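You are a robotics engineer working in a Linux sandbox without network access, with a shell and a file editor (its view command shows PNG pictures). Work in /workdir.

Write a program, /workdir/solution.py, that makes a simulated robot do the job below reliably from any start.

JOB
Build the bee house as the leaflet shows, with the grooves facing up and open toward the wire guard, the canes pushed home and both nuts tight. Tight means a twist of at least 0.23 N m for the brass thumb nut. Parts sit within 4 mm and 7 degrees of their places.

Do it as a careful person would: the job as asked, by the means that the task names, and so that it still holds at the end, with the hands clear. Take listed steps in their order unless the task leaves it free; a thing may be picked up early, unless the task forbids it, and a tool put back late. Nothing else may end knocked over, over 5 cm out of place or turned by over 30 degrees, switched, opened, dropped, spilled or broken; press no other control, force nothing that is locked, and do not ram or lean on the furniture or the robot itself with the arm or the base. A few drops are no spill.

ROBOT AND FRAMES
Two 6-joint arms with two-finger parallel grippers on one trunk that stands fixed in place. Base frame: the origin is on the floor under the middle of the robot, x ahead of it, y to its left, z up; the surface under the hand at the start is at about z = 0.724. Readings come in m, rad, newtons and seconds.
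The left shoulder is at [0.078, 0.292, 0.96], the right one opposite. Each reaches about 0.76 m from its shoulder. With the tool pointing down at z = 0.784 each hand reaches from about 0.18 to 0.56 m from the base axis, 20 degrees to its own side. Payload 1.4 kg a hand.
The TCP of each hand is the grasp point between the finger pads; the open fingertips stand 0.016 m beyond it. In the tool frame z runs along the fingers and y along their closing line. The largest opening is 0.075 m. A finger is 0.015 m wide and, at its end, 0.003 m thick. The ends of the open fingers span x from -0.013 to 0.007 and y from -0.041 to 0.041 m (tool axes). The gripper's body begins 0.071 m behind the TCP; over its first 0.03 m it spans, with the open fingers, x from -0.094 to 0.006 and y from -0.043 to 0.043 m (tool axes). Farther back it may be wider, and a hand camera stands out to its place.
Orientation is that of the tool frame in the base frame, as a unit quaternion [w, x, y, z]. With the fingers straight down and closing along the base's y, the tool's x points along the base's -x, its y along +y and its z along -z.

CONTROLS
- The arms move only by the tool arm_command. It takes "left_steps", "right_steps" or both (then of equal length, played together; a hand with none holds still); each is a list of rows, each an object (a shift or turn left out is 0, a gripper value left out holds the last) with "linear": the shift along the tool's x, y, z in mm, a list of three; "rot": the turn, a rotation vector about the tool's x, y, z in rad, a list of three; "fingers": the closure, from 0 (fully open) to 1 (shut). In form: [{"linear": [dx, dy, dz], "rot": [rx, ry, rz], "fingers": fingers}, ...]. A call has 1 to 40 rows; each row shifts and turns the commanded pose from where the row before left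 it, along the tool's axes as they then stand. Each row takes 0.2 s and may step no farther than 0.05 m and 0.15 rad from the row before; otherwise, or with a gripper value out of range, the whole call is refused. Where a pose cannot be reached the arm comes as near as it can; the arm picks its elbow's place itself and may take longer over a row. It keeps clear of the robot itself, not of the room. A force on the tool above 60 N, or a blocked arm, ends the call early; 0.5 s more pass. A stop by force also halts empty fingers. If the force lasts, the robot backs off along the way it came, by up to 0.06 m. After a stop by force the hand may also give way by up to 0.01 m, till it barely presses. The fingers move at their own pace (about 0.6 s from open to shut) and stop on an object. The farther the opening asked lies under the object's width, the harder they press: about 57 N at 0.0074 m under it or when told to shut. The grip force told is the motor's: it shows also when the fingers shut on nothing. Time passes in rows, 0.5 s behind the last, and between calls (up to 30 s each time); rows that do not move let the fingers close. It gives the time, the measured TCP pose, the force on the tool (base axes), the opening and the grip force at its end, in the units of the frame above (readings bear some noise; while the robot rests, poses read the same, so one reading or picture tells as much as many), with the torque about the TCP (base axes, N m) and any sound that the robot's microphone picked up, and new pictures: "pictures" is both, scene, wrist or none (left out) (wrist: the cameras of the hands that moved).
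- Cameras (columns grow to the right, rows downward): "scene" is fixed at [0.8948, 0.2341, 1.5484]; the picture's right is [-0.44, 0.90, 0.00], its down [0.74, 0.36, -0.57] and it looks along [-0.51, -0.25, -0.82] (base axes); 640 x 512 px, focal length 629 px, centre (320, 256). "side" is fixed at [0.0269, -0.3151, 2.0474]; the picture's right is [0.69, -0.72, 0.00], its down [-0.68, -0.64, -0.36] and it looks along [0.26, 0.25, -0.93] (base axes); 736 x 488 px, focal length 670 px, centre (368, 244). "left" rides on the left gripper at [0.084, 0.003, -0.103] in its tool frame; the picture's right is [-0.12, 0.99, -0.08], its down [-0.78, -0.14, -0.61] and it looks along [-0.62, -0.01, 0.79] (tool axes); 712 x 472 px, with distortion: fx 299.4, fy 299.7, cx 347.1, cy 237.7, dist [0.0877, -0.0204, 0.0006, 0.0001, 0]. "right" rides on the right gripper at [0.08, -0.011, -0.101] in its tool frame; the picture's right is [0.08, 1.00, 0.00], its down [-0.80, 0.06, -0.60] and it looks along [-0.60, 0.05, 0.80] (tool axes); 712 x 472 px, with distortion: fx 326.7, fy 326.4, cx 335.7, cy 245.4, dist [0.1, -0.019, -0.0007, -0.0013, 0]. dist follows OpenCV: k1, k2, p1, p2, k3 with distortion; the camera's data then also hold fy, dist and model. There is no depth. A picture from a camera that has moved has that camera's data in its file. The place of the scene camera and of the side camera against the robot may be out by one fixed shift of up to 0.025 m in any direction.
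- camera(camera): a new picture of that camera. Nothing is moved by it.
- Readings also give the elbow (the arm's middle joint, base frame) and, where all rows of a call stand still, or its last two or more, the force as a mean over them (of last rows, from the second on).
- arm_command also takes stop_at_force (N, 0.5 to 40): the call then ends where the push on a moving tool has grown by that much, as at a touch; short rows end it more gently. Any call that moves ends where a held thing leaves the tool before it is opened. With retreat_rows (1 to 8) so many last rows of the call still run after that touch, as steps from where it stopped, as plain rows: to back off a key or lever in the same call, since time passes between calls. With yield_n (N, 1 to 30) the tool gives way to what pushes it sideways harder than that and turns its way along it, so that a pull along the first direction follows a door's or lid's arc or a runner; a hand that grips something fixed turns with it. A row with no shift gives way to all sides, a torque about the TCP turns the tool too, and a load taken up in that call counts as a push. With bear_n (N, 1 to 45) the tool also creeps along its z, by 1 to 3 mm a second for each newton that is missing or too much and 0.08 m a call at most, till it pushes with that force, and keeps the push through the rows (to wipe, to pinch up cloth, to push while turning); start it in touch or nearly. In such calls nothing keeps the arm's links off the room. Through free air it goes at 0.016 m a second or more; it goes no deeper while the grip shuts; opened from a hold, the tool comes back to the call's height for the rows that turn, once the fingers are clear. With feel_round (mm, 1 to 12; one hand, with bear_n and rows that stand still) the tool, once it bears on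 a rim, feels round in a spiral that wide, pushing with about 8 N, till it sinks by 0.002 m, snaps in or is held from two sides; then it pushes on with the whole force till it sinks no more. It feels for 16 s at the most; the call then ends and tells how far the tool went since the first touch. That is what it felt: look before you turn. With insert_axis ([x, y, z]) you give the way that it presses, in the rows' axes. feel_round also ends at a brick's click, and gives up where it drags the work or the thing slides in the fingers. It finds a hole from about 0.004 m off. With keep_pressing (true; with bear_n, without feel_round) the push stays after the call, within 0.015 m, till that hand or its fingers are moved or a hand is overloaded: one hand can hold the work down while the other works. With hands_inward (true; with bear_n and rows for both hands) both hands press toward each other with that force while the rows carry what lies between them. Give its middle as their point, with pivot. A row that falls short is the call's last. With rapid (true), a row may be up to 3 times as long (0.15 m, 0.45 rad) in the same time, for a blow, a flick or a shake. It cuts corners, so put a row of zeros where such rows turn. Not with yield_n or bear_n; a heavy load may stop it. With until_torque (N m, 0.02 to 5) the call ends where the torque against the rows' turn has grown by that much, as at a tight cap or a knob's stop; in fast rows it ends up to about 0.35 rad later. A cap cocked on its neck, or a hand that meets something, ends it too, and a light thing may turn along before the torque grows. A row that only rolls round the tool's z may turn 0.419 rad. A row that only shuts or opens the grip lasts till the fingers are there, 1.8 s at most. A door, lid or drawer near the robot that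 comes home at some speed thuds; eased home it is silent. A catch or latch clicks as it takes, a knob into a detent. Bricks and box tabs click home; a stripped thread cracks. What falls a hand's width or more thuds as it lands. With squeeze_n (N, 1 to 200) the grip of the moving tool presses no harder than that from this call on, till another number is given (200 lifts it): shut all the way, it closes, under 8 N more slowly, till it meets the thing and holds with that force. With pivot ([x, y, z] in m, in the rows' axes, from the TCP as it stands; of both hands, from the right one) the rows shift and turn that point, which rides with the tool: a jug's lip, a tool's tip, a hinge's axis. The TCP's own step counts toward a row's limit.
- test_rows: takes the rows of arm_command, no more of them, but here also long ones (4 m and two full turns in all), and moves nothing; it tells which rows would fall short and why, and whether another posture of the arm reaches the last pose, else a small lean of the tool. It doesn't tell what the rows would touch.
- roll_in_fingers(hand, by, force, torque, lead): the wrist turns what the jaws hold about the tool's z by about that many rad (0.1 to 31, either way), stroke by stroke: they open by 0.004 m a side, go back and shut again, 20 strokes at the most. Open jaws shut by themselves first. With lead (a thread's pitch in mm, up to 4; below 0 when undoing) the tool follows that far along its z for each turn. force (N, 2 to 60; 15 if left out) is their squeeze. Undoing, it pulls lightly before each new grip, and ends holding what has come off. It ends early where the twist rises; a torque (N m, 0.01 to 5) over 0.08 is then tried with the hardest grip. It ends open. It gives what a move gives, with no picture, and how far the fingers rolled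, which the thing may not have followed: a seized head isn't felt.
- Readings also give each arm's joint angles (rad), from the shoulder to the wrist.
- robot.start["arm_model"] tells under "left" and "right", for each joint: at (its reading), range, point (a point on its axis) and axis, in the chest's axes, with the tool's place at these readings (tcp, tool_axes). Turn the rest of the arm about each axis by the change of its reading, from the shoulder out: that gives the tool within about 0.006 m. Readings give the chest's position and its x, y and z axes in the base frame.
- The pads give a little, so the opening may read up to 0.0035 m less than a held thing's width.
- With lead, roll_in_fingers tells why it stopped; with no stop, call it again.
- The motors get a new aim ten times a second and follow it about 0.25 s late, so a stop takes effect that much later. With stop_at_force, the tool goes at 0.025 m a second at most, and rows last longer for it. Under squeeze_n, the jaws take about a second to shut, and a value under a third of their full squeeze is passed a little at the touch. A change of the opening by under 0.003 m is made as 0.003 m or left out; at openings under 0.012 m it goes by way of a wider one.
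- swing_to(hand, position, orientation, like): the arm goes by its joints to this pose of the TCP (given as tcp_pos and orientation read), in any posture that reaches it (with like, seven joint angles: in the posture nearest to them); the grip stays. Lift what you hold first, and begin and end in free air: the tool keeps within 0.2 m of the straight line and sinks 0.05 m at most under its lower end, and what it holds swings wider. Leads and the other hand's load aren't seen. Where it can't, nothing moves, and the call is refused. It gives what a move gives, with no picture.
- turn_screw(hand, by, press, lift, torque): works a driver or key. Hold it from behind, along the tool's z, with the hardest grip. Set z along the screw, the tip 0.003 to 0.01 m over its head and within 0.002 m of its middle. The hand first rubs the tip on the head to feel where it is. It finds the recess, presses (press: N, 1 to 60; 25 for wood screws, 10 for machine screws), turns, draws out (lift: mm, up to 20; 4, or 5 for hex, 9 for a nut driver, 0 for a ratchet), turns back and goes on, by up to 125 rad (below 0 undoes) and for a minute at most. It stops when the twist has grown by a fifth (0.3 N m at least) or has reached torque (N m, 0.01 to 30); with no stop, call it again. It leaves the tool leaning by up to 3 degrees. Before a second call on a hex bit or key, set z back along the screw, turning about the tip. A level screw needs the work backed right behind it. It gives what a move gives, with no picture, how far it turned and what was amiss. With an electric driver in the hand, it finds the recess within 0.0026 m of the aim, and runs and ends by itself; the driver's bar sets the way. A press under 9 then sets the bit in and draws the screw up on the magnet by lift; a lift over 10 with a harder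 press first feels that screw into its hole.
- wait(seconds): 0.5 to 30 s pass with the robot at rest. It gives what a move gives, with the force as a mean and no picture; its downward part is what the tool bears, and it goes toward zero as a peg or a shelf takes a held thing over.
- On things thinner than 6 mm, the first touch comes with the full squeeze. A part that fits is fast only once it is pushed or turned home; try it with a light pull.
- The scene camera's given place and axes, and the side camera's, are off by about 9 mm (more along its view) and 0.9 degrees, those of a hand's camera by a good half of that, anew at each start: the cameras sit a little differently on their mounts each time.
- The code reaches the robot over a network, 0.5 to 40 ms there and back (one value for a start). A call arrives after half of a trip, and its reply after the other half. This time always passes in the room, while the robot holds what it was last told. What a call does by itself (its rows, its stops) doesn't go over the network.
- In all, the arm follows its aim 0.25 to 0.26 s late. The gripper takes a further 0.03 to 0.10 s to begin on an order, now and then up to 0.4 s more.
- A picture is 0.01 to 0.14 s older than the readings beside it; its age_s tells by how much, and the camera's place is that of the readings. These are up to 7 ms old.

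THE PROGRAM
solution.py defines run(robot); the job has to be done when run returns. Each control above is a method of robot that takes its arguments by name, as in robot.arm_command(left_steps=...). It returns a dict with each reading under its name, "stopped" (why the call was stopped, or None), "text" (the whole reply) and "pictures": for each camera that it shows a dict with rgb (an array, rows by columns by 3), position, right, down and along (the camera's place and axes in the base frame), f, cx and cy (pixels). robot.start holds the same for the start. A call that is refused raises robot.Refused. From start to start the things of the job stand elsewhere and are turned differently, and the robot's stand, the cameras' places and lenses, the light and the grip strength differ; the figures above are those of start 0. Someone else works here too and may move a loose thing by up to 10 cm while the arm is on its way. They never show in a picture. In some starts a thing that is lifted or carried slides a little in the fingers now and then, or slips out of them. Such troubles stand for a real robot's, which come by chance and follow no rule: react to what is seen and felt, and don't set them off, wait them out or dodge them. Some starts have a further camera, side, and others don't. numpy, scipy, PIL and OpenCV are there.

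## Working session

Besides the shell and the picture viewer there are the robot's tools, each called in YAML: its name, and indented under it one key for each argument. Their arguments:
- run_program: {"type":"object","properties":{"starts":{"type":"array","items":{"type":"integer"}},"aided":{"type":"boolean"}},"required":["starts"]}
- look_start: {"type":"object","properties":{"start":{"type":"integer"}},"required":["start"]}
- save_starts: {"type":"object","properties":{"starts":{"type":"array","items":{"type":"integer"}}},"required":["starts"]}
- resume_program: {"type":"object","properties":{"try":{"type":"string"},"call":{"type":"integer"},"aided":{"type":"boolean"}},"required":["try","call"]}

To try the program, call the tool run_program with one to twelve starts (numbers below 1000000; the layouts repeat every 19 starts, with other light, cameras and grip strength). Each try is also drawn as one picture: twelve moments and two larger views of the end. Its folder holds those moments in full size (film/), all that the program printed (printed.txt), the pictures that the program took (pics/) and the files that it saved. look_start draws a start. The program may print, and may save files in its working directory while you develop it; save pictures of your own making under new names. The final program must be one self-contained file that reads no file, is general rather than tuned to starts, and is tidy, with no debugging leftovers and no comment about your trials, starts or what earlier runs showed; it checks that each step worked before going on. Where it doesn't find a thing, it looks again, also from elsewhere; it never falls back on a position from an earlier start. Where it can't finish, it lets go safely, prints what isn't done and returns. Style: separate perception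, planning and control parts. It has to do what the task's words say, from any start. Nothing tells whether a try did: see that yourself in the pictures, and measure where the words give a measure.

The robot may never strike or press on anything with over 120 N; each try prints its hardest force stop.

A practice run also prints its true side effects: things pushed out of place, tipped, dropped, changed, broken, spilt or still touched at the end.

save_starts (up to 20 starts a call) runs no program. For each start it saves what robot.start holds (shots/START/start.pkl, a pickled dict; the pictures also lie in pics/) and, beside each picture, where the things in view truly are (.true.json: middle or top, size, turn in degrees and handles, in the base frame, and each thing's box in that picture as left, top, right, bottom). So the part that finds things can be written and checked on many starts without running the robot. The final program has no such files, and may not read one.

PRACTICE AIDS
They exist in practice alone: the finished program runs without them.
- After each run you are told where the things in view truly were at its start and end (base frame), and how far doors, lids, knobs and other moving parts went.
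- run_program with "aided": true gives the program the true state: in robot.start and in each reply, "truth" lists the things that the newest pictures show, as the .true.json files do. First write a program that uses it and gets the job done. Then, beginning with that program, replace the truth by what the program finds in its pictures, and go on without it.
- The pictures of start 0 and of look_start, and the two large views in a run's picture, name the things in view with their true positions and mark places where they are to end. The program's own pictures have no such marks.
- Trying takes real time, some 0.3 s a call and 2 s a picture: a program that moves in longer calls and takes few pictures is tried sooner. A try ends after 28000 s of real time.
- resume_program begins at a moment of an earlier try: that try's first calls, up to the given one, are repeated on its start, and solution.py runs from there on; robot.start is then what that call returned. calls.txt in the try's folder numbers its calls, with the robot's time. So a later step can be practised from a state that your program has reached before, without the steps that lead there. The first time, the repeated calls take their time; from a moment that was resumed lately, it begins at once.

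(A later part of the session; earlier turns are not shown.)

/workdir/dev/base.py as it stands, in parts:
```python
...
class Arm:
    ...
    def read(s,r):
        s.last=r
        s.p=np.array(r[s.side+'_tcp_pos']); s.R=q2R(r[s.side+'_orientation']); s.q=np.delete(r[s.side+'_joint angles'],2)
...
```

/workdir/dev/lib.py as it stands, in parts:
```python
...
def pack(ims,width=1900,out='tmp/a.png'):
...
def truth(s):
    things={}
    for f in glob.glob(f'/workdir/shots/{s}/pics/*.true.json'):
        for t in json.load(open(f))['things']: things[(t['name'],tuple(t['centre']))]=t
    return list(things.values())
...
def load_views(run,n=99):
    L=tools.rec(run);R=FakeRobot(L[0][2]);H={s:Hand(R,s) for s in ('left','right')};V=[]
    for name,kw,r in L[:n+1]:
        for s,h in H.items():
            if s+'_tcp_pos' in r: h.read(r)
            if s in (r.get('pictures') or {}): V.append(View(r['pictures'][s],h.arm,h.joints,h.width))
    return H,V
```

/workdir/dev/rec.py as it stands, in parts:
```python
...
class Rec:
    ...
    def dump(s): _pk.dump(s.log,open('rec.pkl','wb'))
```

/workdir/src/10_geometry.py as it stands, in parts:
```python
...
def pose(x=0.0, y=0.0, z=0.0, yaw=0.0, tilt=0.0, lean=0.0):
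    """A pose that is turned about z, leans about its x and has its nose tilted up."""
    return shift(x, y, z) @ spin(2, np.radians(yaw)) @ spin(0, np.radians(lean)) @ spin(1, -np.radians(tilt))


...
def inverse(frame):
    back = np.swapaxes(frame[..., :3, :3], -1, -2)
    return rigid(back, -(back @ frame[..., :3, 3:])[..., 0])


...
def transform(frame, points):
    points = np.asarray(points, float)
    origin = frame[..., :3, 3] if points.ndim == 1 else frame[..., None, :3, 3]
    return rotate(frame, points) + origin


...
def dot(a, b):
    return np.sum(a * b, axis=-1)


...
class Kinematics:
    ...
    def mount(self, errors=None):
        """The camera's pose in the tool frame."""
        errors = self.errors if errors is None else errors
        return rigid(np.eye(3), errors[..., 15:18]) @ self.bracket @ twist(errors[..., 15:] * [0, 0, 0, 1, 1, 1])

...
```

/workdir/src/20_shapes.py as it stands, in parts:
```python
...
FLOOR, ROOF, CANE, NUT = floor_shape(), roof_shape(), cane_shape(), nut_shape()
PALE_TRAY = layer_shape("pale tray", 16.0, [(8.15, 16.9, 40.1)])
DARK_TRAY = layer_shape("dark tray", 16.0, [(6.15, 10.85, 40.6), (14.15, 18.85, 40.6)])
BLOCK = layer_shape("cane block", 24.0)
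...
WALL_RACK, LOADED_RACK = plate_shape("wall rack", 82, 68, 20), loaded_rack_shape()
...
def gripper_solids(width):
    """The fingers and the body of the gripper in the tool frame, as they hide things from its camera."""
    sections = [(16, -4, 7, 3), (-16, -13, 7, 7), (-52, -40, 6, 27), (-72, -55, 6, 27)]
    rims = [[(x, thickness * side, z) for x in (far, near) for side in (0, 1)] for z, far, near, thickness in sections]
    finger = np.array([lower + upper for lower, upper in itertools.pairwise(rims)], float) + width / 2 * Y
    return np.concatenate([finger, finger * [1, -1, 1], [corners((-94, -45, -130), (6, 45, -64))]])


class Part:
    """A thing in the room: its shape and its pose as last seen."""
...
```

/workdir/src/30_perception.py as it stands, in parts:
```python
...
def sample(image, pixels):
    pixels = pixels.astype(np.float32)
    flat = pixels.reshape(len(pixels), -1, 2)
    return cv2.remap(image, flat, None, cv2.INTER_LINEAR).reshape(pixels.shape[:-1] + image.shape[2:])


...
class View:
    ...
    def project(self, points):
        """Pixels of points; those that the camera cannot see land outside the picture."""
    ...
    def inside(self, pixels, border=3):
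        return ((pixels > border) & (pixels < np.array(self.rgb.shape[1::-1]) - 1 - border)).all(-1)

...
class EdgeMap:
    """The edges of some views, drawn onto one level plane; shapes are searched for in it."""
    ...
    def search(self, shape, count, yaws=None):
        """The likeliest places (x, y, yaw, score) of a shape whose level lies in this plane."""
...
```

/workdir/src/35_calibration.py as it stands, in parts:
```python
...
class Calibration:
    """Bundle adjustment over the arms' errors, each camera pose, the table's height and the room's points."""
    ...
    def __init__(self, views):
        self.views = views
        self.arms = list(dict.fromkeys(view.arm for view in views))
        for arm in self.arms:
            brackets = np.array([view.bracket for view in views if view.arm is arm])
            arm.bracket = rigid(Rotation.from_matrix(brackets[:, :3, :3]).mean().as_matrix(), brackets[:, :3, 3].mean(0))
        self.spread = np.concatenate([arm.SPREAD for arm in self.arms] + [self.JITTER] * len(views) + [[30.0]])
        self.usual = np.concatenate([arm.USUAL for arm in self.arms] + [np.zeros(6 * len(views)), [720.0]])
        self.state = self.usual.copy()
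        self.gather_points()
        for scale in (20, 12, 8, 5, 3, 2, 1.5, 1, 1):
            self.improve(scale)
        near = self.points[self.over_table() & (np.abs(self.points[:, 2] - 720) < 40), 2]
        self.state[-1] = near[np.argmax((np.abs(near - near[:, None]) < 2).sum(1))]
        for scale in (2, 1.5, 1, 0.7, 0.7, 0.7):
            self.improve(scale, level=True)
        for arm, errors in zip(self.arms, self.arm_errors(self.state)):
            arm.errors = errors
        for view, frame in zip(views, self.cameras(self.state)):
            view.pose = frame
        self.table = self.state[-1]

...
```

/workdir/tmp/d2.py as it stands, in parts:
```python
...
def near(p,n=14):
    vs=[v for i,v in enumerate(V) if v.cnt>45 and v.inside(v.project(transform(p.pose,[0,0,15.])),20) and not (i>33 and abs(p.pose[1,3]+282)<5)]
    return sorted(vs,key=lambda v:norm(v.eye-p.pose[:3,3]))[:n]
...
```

```bash
cd /workdir && cat >> dev/lib.py <<'E'
def srun(s): return ('013' if s<10 else '014')+f'_start{s}'
def survey_data(s,redo=False):
    H,V=load_views(srun(s));f=f'/workdir/tmp/cal{s}.pkl'
    if redo or not os.path.exists(f):
        C=Calibration(V);good=np.bincount(C.point_of,C.misfit<1)>=3
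        pickle.dump(([(h.arm.errors,h.arm.bracket) for h in H.values()],[v.pose for v in V],C.table,C.points[good],np.bincount(C.view_of,C.misfit<1).astype(int),C.state),open(f,'wb'))
    E,P,table,pts,cnt,state=pickle.load(open(f,'rb'))
    for h,e in zip(H.values(),E): h.arm.errors,h.arm.bracket=e
    for v,p in zip(V,P): v.pose=p
    return H,V,table,pts,cnt,state
E
cat > tmp/c2.py <<'E'
exec(open('dev/lib.py').read())
ims=[]
for s in range(19):
    H,V,table,pts,cnt,state=survey_data(s,len(sys.argv)>1)
    j=state[42:-1].reshape(-1,6)
    print(s,len(pts),'table',(table-1000*truth(s)[0]['foot_top_z'][0]).round(1),'min',np.sort(cnt)[:3],'mount',H['left'].arm.errors[15:18].round(1),H['right'].arm.errors[15:18].round(1),'jit',j[:,:3].std().round(2),(1000*j[:,3:].std()).round(1))
    for v in V[4:6]:
        T=v.pose@inverse(v.arm.mount());row=[]
        for side in (-1,1):
            tip=v.project(transform(T,[[-3,37.5*side,16],[7,37.5*side,16],[7,40.5*side,16],[6,37.5*side,-16]]))
            c=tip[1].round().astype(int);im=cv2.resize(v.rgb[c[1]-16:c[1]+16,c[0]-16:c[0]+16,::-1],None,fx=4,fy=4,interpolation=cv2.INTER_CUBIC)
            for u in tip[:3]: cv2.circle(im,tuple(((u-c+16.5)*4).astype(int)),2,(0,0,255),-1)
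            row.append(im)
        ims.append(np.hstack(row))
pack(ims,1600)
E
rm -f tmp/a.png; ./py tmp/c2.py
```

```text
0 865 table -0.4 min [22 24 29] mount [-4.9  1.3  2.1] [ 7.1 -4.5 -1.4] jit 0.29 1.3
1 536 table -0.6 min [16 28 38] mount [-4.9 -0.1  0.5] [0.3 0.4 1.2] jit 0.36 1.4
2 723 table -2.4 min [11 39 52] mount [ 1.7 -3.6 -0.9] [ 0.1 -2.5 -2. ] jit 0.24 1.5
3 849 table 2.4 min [24 59 80] mount [ 3.9 -2.3 -4.8] [ 4.4  1.9 -0.9] jit 0.38 1.4
4 1271 table 15.0 min [51 52 77] mount [ 0.2  3.  -3.4] [  7.9   3.4 -10.4] jit 0.33 1.1
5 504 table -0.5 min [18 22 29] mount [ 6.7  2.1 -2.5] [ 0.6 -1.  -2.8] jit 0.27 1.1
6 613 table -1.4 min [27 47 48] mount [ 2.8  1.3 -5.6] [-2.9 -0.1  5.2] jit 0.29 1.3
7 432 table 14.9 min [ 3 15 20] mount [ 9.2 -3.  -8.3] [ 2.8  2.1 -6.9] jit 0.34 1.0
8 763 table -0.1 min [ 9 43 55] mount [ 1.9  2.5 -1.4] [-2.5  4.7  1.8] jit 0.35 1.7
9 882 table 1.3 min [ 2 33 66] mount [ 0.8  1.2 -3.8] [-0.1 -3.6 -1.1] jit 0.3 1.5
10 505 table -1.6 min [ 7 20 35] mount [-4.   1.1  3.1] [-1.3  0.2  1.8] jit 0.36 1.2
11 971 table 1.4 min [13 53 66] mount [ 1.7  3.9 -4.4] [-0.2  1.2 -1.7] jit 0.33 1.2
12 782 table -1.9 min [16 47 55] mount [4.1 1.4 6.8] [ 2.1 -1.  -7.4] jit 0.32 1.6
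13 718 table -1.2 min [10 20 27] mount [ 3.1  3.  -4.6] [ 6.8 -3.9 -8.8] jit 0.28 1.5
14 465 table -1.1 min [ 8 12 14] mount [ 2.2 -6.2  2.8] [ 5.2 -3.8 -6.3] jit 0.33 1.3
15 792 table 0.3 min [16 46 55] mount [10.   3.4 -3.1] [ 2.4 -0.5 -7. ] jit 0.33 1.5
16 961 table 0.2 min [13 30 30] mount [-0.9 -5.2 -5.5] [-6.4  0.2  2.3] jit 0.33 1.6
17 724 table -0.8 min [20 51 57] mount [-6.6  3.2 12.7] [ 1.6  2.2 -4.3] jit 0.33 1.6
18 589 table 0.6 min [18 26 36] mount [ 3.7 -0.4  1.5] [0.6 4.3 0.8] jit 0.35 1.6
```

View /workdir/tmp/a.png

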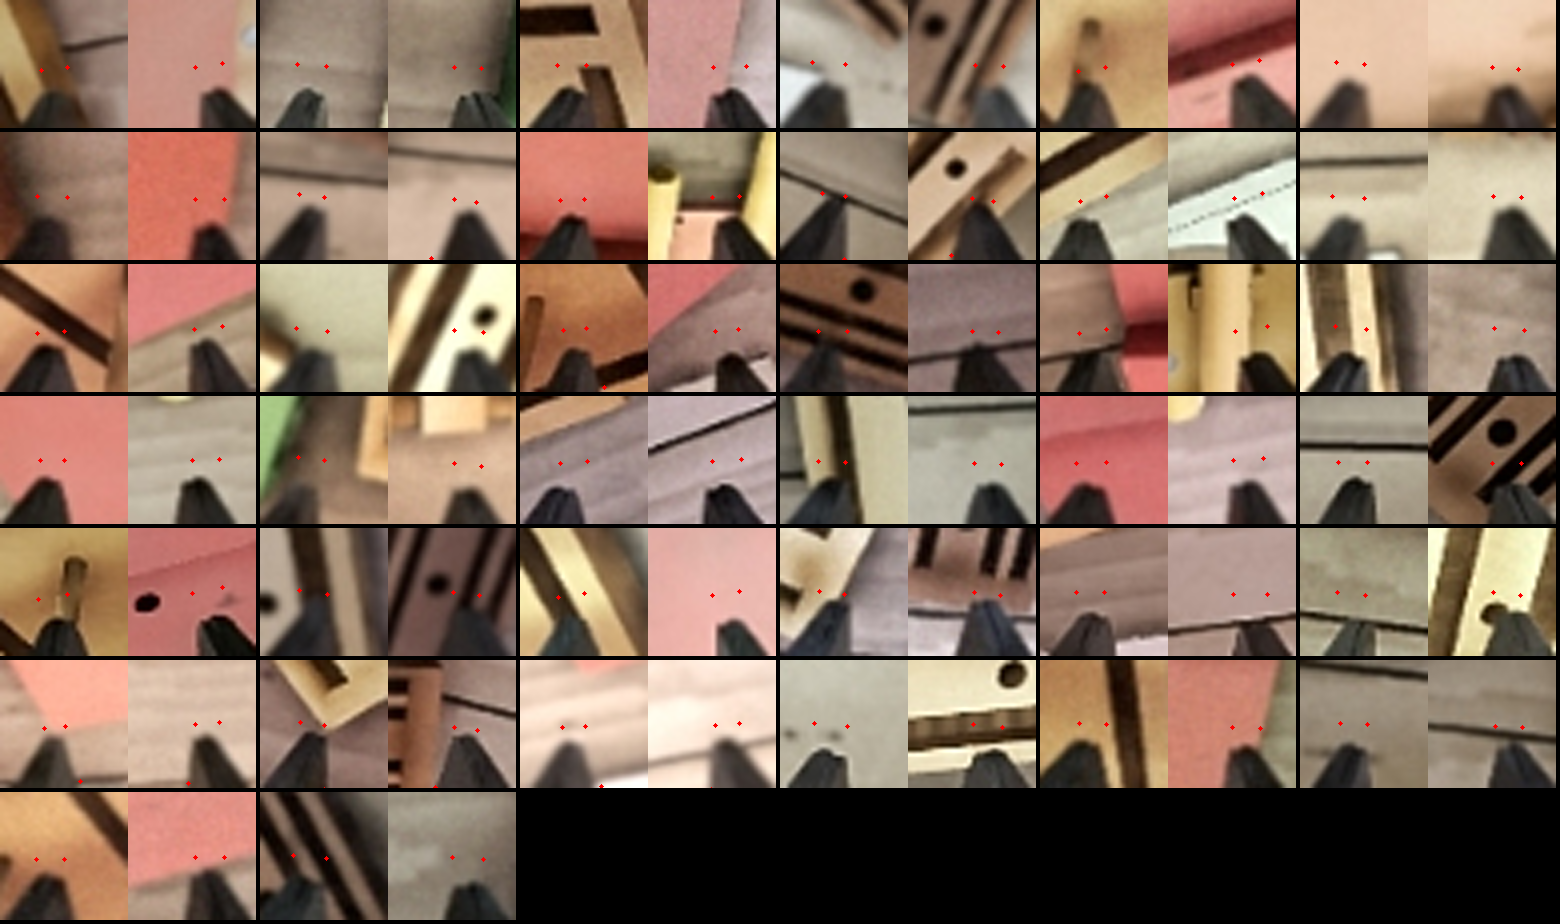

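```bash
cd /workdir && python3 - <<'E'
s=open('src/35_calibration.py').read()
s=s.replace("""        self.state[-1] = near[np.argmax((np.abs(near - near[:, None]) < 2).sum(1))]
""","""        rise = near - near[:, None]
        self.state[-1] = near[np.argmax((np.abs(rise) < 2).sum(1) - 2 * (rise < -6).sum(1))]
""")
open('src/35_calibration.py','w').write(s)
s=open('src/20_shapes.py').read()
s=s.replace("sections = [(16, -4, 7, 3),","sections = [(16, -4, 5, 3),")
open('src/20_shapes.py','w').write(s)
E
./py tmp/c2.py redo | cut -c1-22 | tr '\n' ';'
cat >> dev/lib.py <<'E'
def ortho(V,height,low=(100,-620),high=(800,560),cell=1.5):
    g=np.mgrid[high[0]:low[0]:-cell,high[1]:low[1]:-cell];P=np.dstack([*g,np.full(g.shape[1:],height)])
    tot=np.zeros(P.shape);W=np.zeros(P.shape[:2])
    for v in V:
        px=v.project(P);si=v.eye-P;w=(si[...,2]/dot(si,si)*300)**8*v.inside(px)*(sample(v.clear,px)>0)
        tot+=w[...,None]*sample(v.rgb,px);W+=w
    im=(tot/(W[...,None]+1e-12)).astype(np.uint8)[...,::-1].copy()
    return im,(lambda p:np.stack([(high[1]-np.asarray(p)[...,1])/cell,(high[0]-np.asarray(p)[...,0])/cell],-1))
def drawpart(im,to,p,txt='',col=(255,0,0)):
    b=p.shape.bounds;c=transform(p.pose,[[b[0,0],b[0,1],0],[b[1,0],b[0,1],0],[b[1,0]+10,0,0],[b[1,0],b[1,1],0],[b[0,0],b[1,1],0]])
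    cv2.polylines(im,[(to(c)*8).astype(np.int32)],True,col,1,cv2.LINE_AA,3)
    if txt: cv2.putText(im,txt,tuple((to(p.pose[:3,3])-[16,0]).astype(int)),0,0.45,(0,0,0),3);cv2.putText(im,txt,tuple((to(p.pose[:3,3])-[16,0]).astype(int)),0,0.45,(255,255,255),1)
E
cat > tmp/s1.py <<'E'
exec(open('dev/lib.py').read())
ims=[]
for s in map(int,sys.argv[1:]):
    H,V,table,*_=survey_data(s);im,to=ortho(V,table+14)
    for sh,n,z in ((FLOOR,1,0),(LOADED_RACK,1,0),(ROOF,1,0),(PALE_TRAY,3,0),(DARK_TRAY,3,0),(BLOCK,2,0),(CANE,4,12),(NUT,2,0)):
        t=time.time();E=EdgeMap(V,table+sh.level+z,(120,-600),(800,560));t1=time.time()-t
        c=E.search(sh,n+3);print(s,sh.name,np.array(c)[:,3],round(t1,1),round(time.time()-t-t1,1))
        for x,y,yaw,sc in c[:n]: drawpart(im,to,Part(sh,pose(x,y,table,yaw)),sh.name[:2]+f'{sc*100:.0f}')
    ims.append(im)
pack(ims,1600)
E
rm -f tmp/a.png; ./py tmp/s1.py 0 5 9 4
```

```text
0 868 table -0.1 min [;1 536 table -1.2 min [;2 723 table -2.8 min [;3 853 table 2.5 min [2;4 1271 table 0.8 min [;5 502 table -0.6 min [;6 615 table -0.8 min [;7 440 table 0.3 min [ ;8 773 table -0.1 min [;9 901 table 0.7 min [ ;10 502 table -1.7 min ;11 965 table 1.4 min [;12 782 table -1.9 min ;13 714 table -1.4 min ;14 473 table -1.1 min ;15 798 table -0.2 min ;16 968 table 0.2 min [;17 726 table 0.1 min [;18 587 table -0.2 min ;0 floor [0.76 0.52 0.47 0.42] 2.0 1.1
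0 loaded wall rack [0.63 0.57 0.53 0.51] 1.9 0.4
0 roof [0.53 0.39 0.37 0.36] 1.9 1.3
0 pale tray [1.02 0.95 0.95 0.7  0.62 0.53] 1.9 0.5
0 dark tray [0.95 0.89 0.82 0.77 0.67 0.52] 1.9 0.6
0 cane block [0.89 0.86 0.6  0.53 0.53] 1.9 0.6
0 cane [0.77 0.77 0.77 0.76 0.76 0.76 0.76] 1.9 0.2
0 nut [0.82 0.71 0.34 0.33 0.3 ] 1.8 0.0
5 floor [0.84 0.54 0.52 0.49] 2.0 1.1
5 loaded wall rack [0.69 0.61 0.55 0.54] 1.9 0.4
5 roof [0.68 0.49 0.35 0.35] 1.9 1.3
5 pale tray [0.97 0.94 0.91 0.72 0.7  0.64] 1.9 0.6
5 dark tray [0.96 0.91 0.9  0.84 0.63 0.59] 1.9 0.6
5 cane block [0.83 0.83 0.72 0.55 0.55] 1.9 0.6
5 cane [0.76 0.75 0.74 0.73 0.73 0.72 0.72] 1.8 0.2
5 nut [0.8  0.78 0.4  0.39 0.34] 1.9 0.0
9 floor [0.86 0.57 0.51 0.45] 1.8 1.1
9 loaded wall rack [0.69 0.6  0.58 0.52] 1.9 0.4
9 roof [0.63 0.48 0.37 0.36] 1.8 1.3
9 pale tray [0.98 0.97 0.96 0.74 0.72 0.66] 1.9 0.6
9 dark tray [0.93 0.91 0.61 0.59 0.58 0.52] 1.8 0.6
9 cane block [0.87 0.83 0.6  0.5  0.5 ] 1.9 0.6
9 cane [0.76 0.75 0.74 0.74 0.74 0.74 0.74] 1.8 0.2
9 nut [0.93 0.37 0.36 0.35 0.34] 1.6 0.0
4 floor [0.74 0.5  0.42 0.42] 2.0 1.2
4 loaded wall rack [0.58 0.52 0.5  0.49] 2.0 0.4
4 roof [0.45 0.4  0.35 0.35] 2.0 1.3
4 pale tray [0.96 0.9  0.77 0.72 0.63 0.59] 1.9 0.6
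4 dark tray [0.91 0.88 0.81 0.58 0.57 0.57] 2.0 0.6
4 cane block [0.72 0.65 0.52 0.51 0.48] 1.9 0.6
4 cane [0.8  0.8  0.8  0.79 0.78 0.78 0.75] 1.9 0.2
4 nut [0.71 0.35 0.29 0.28 0.28] 2.0 0.0
```

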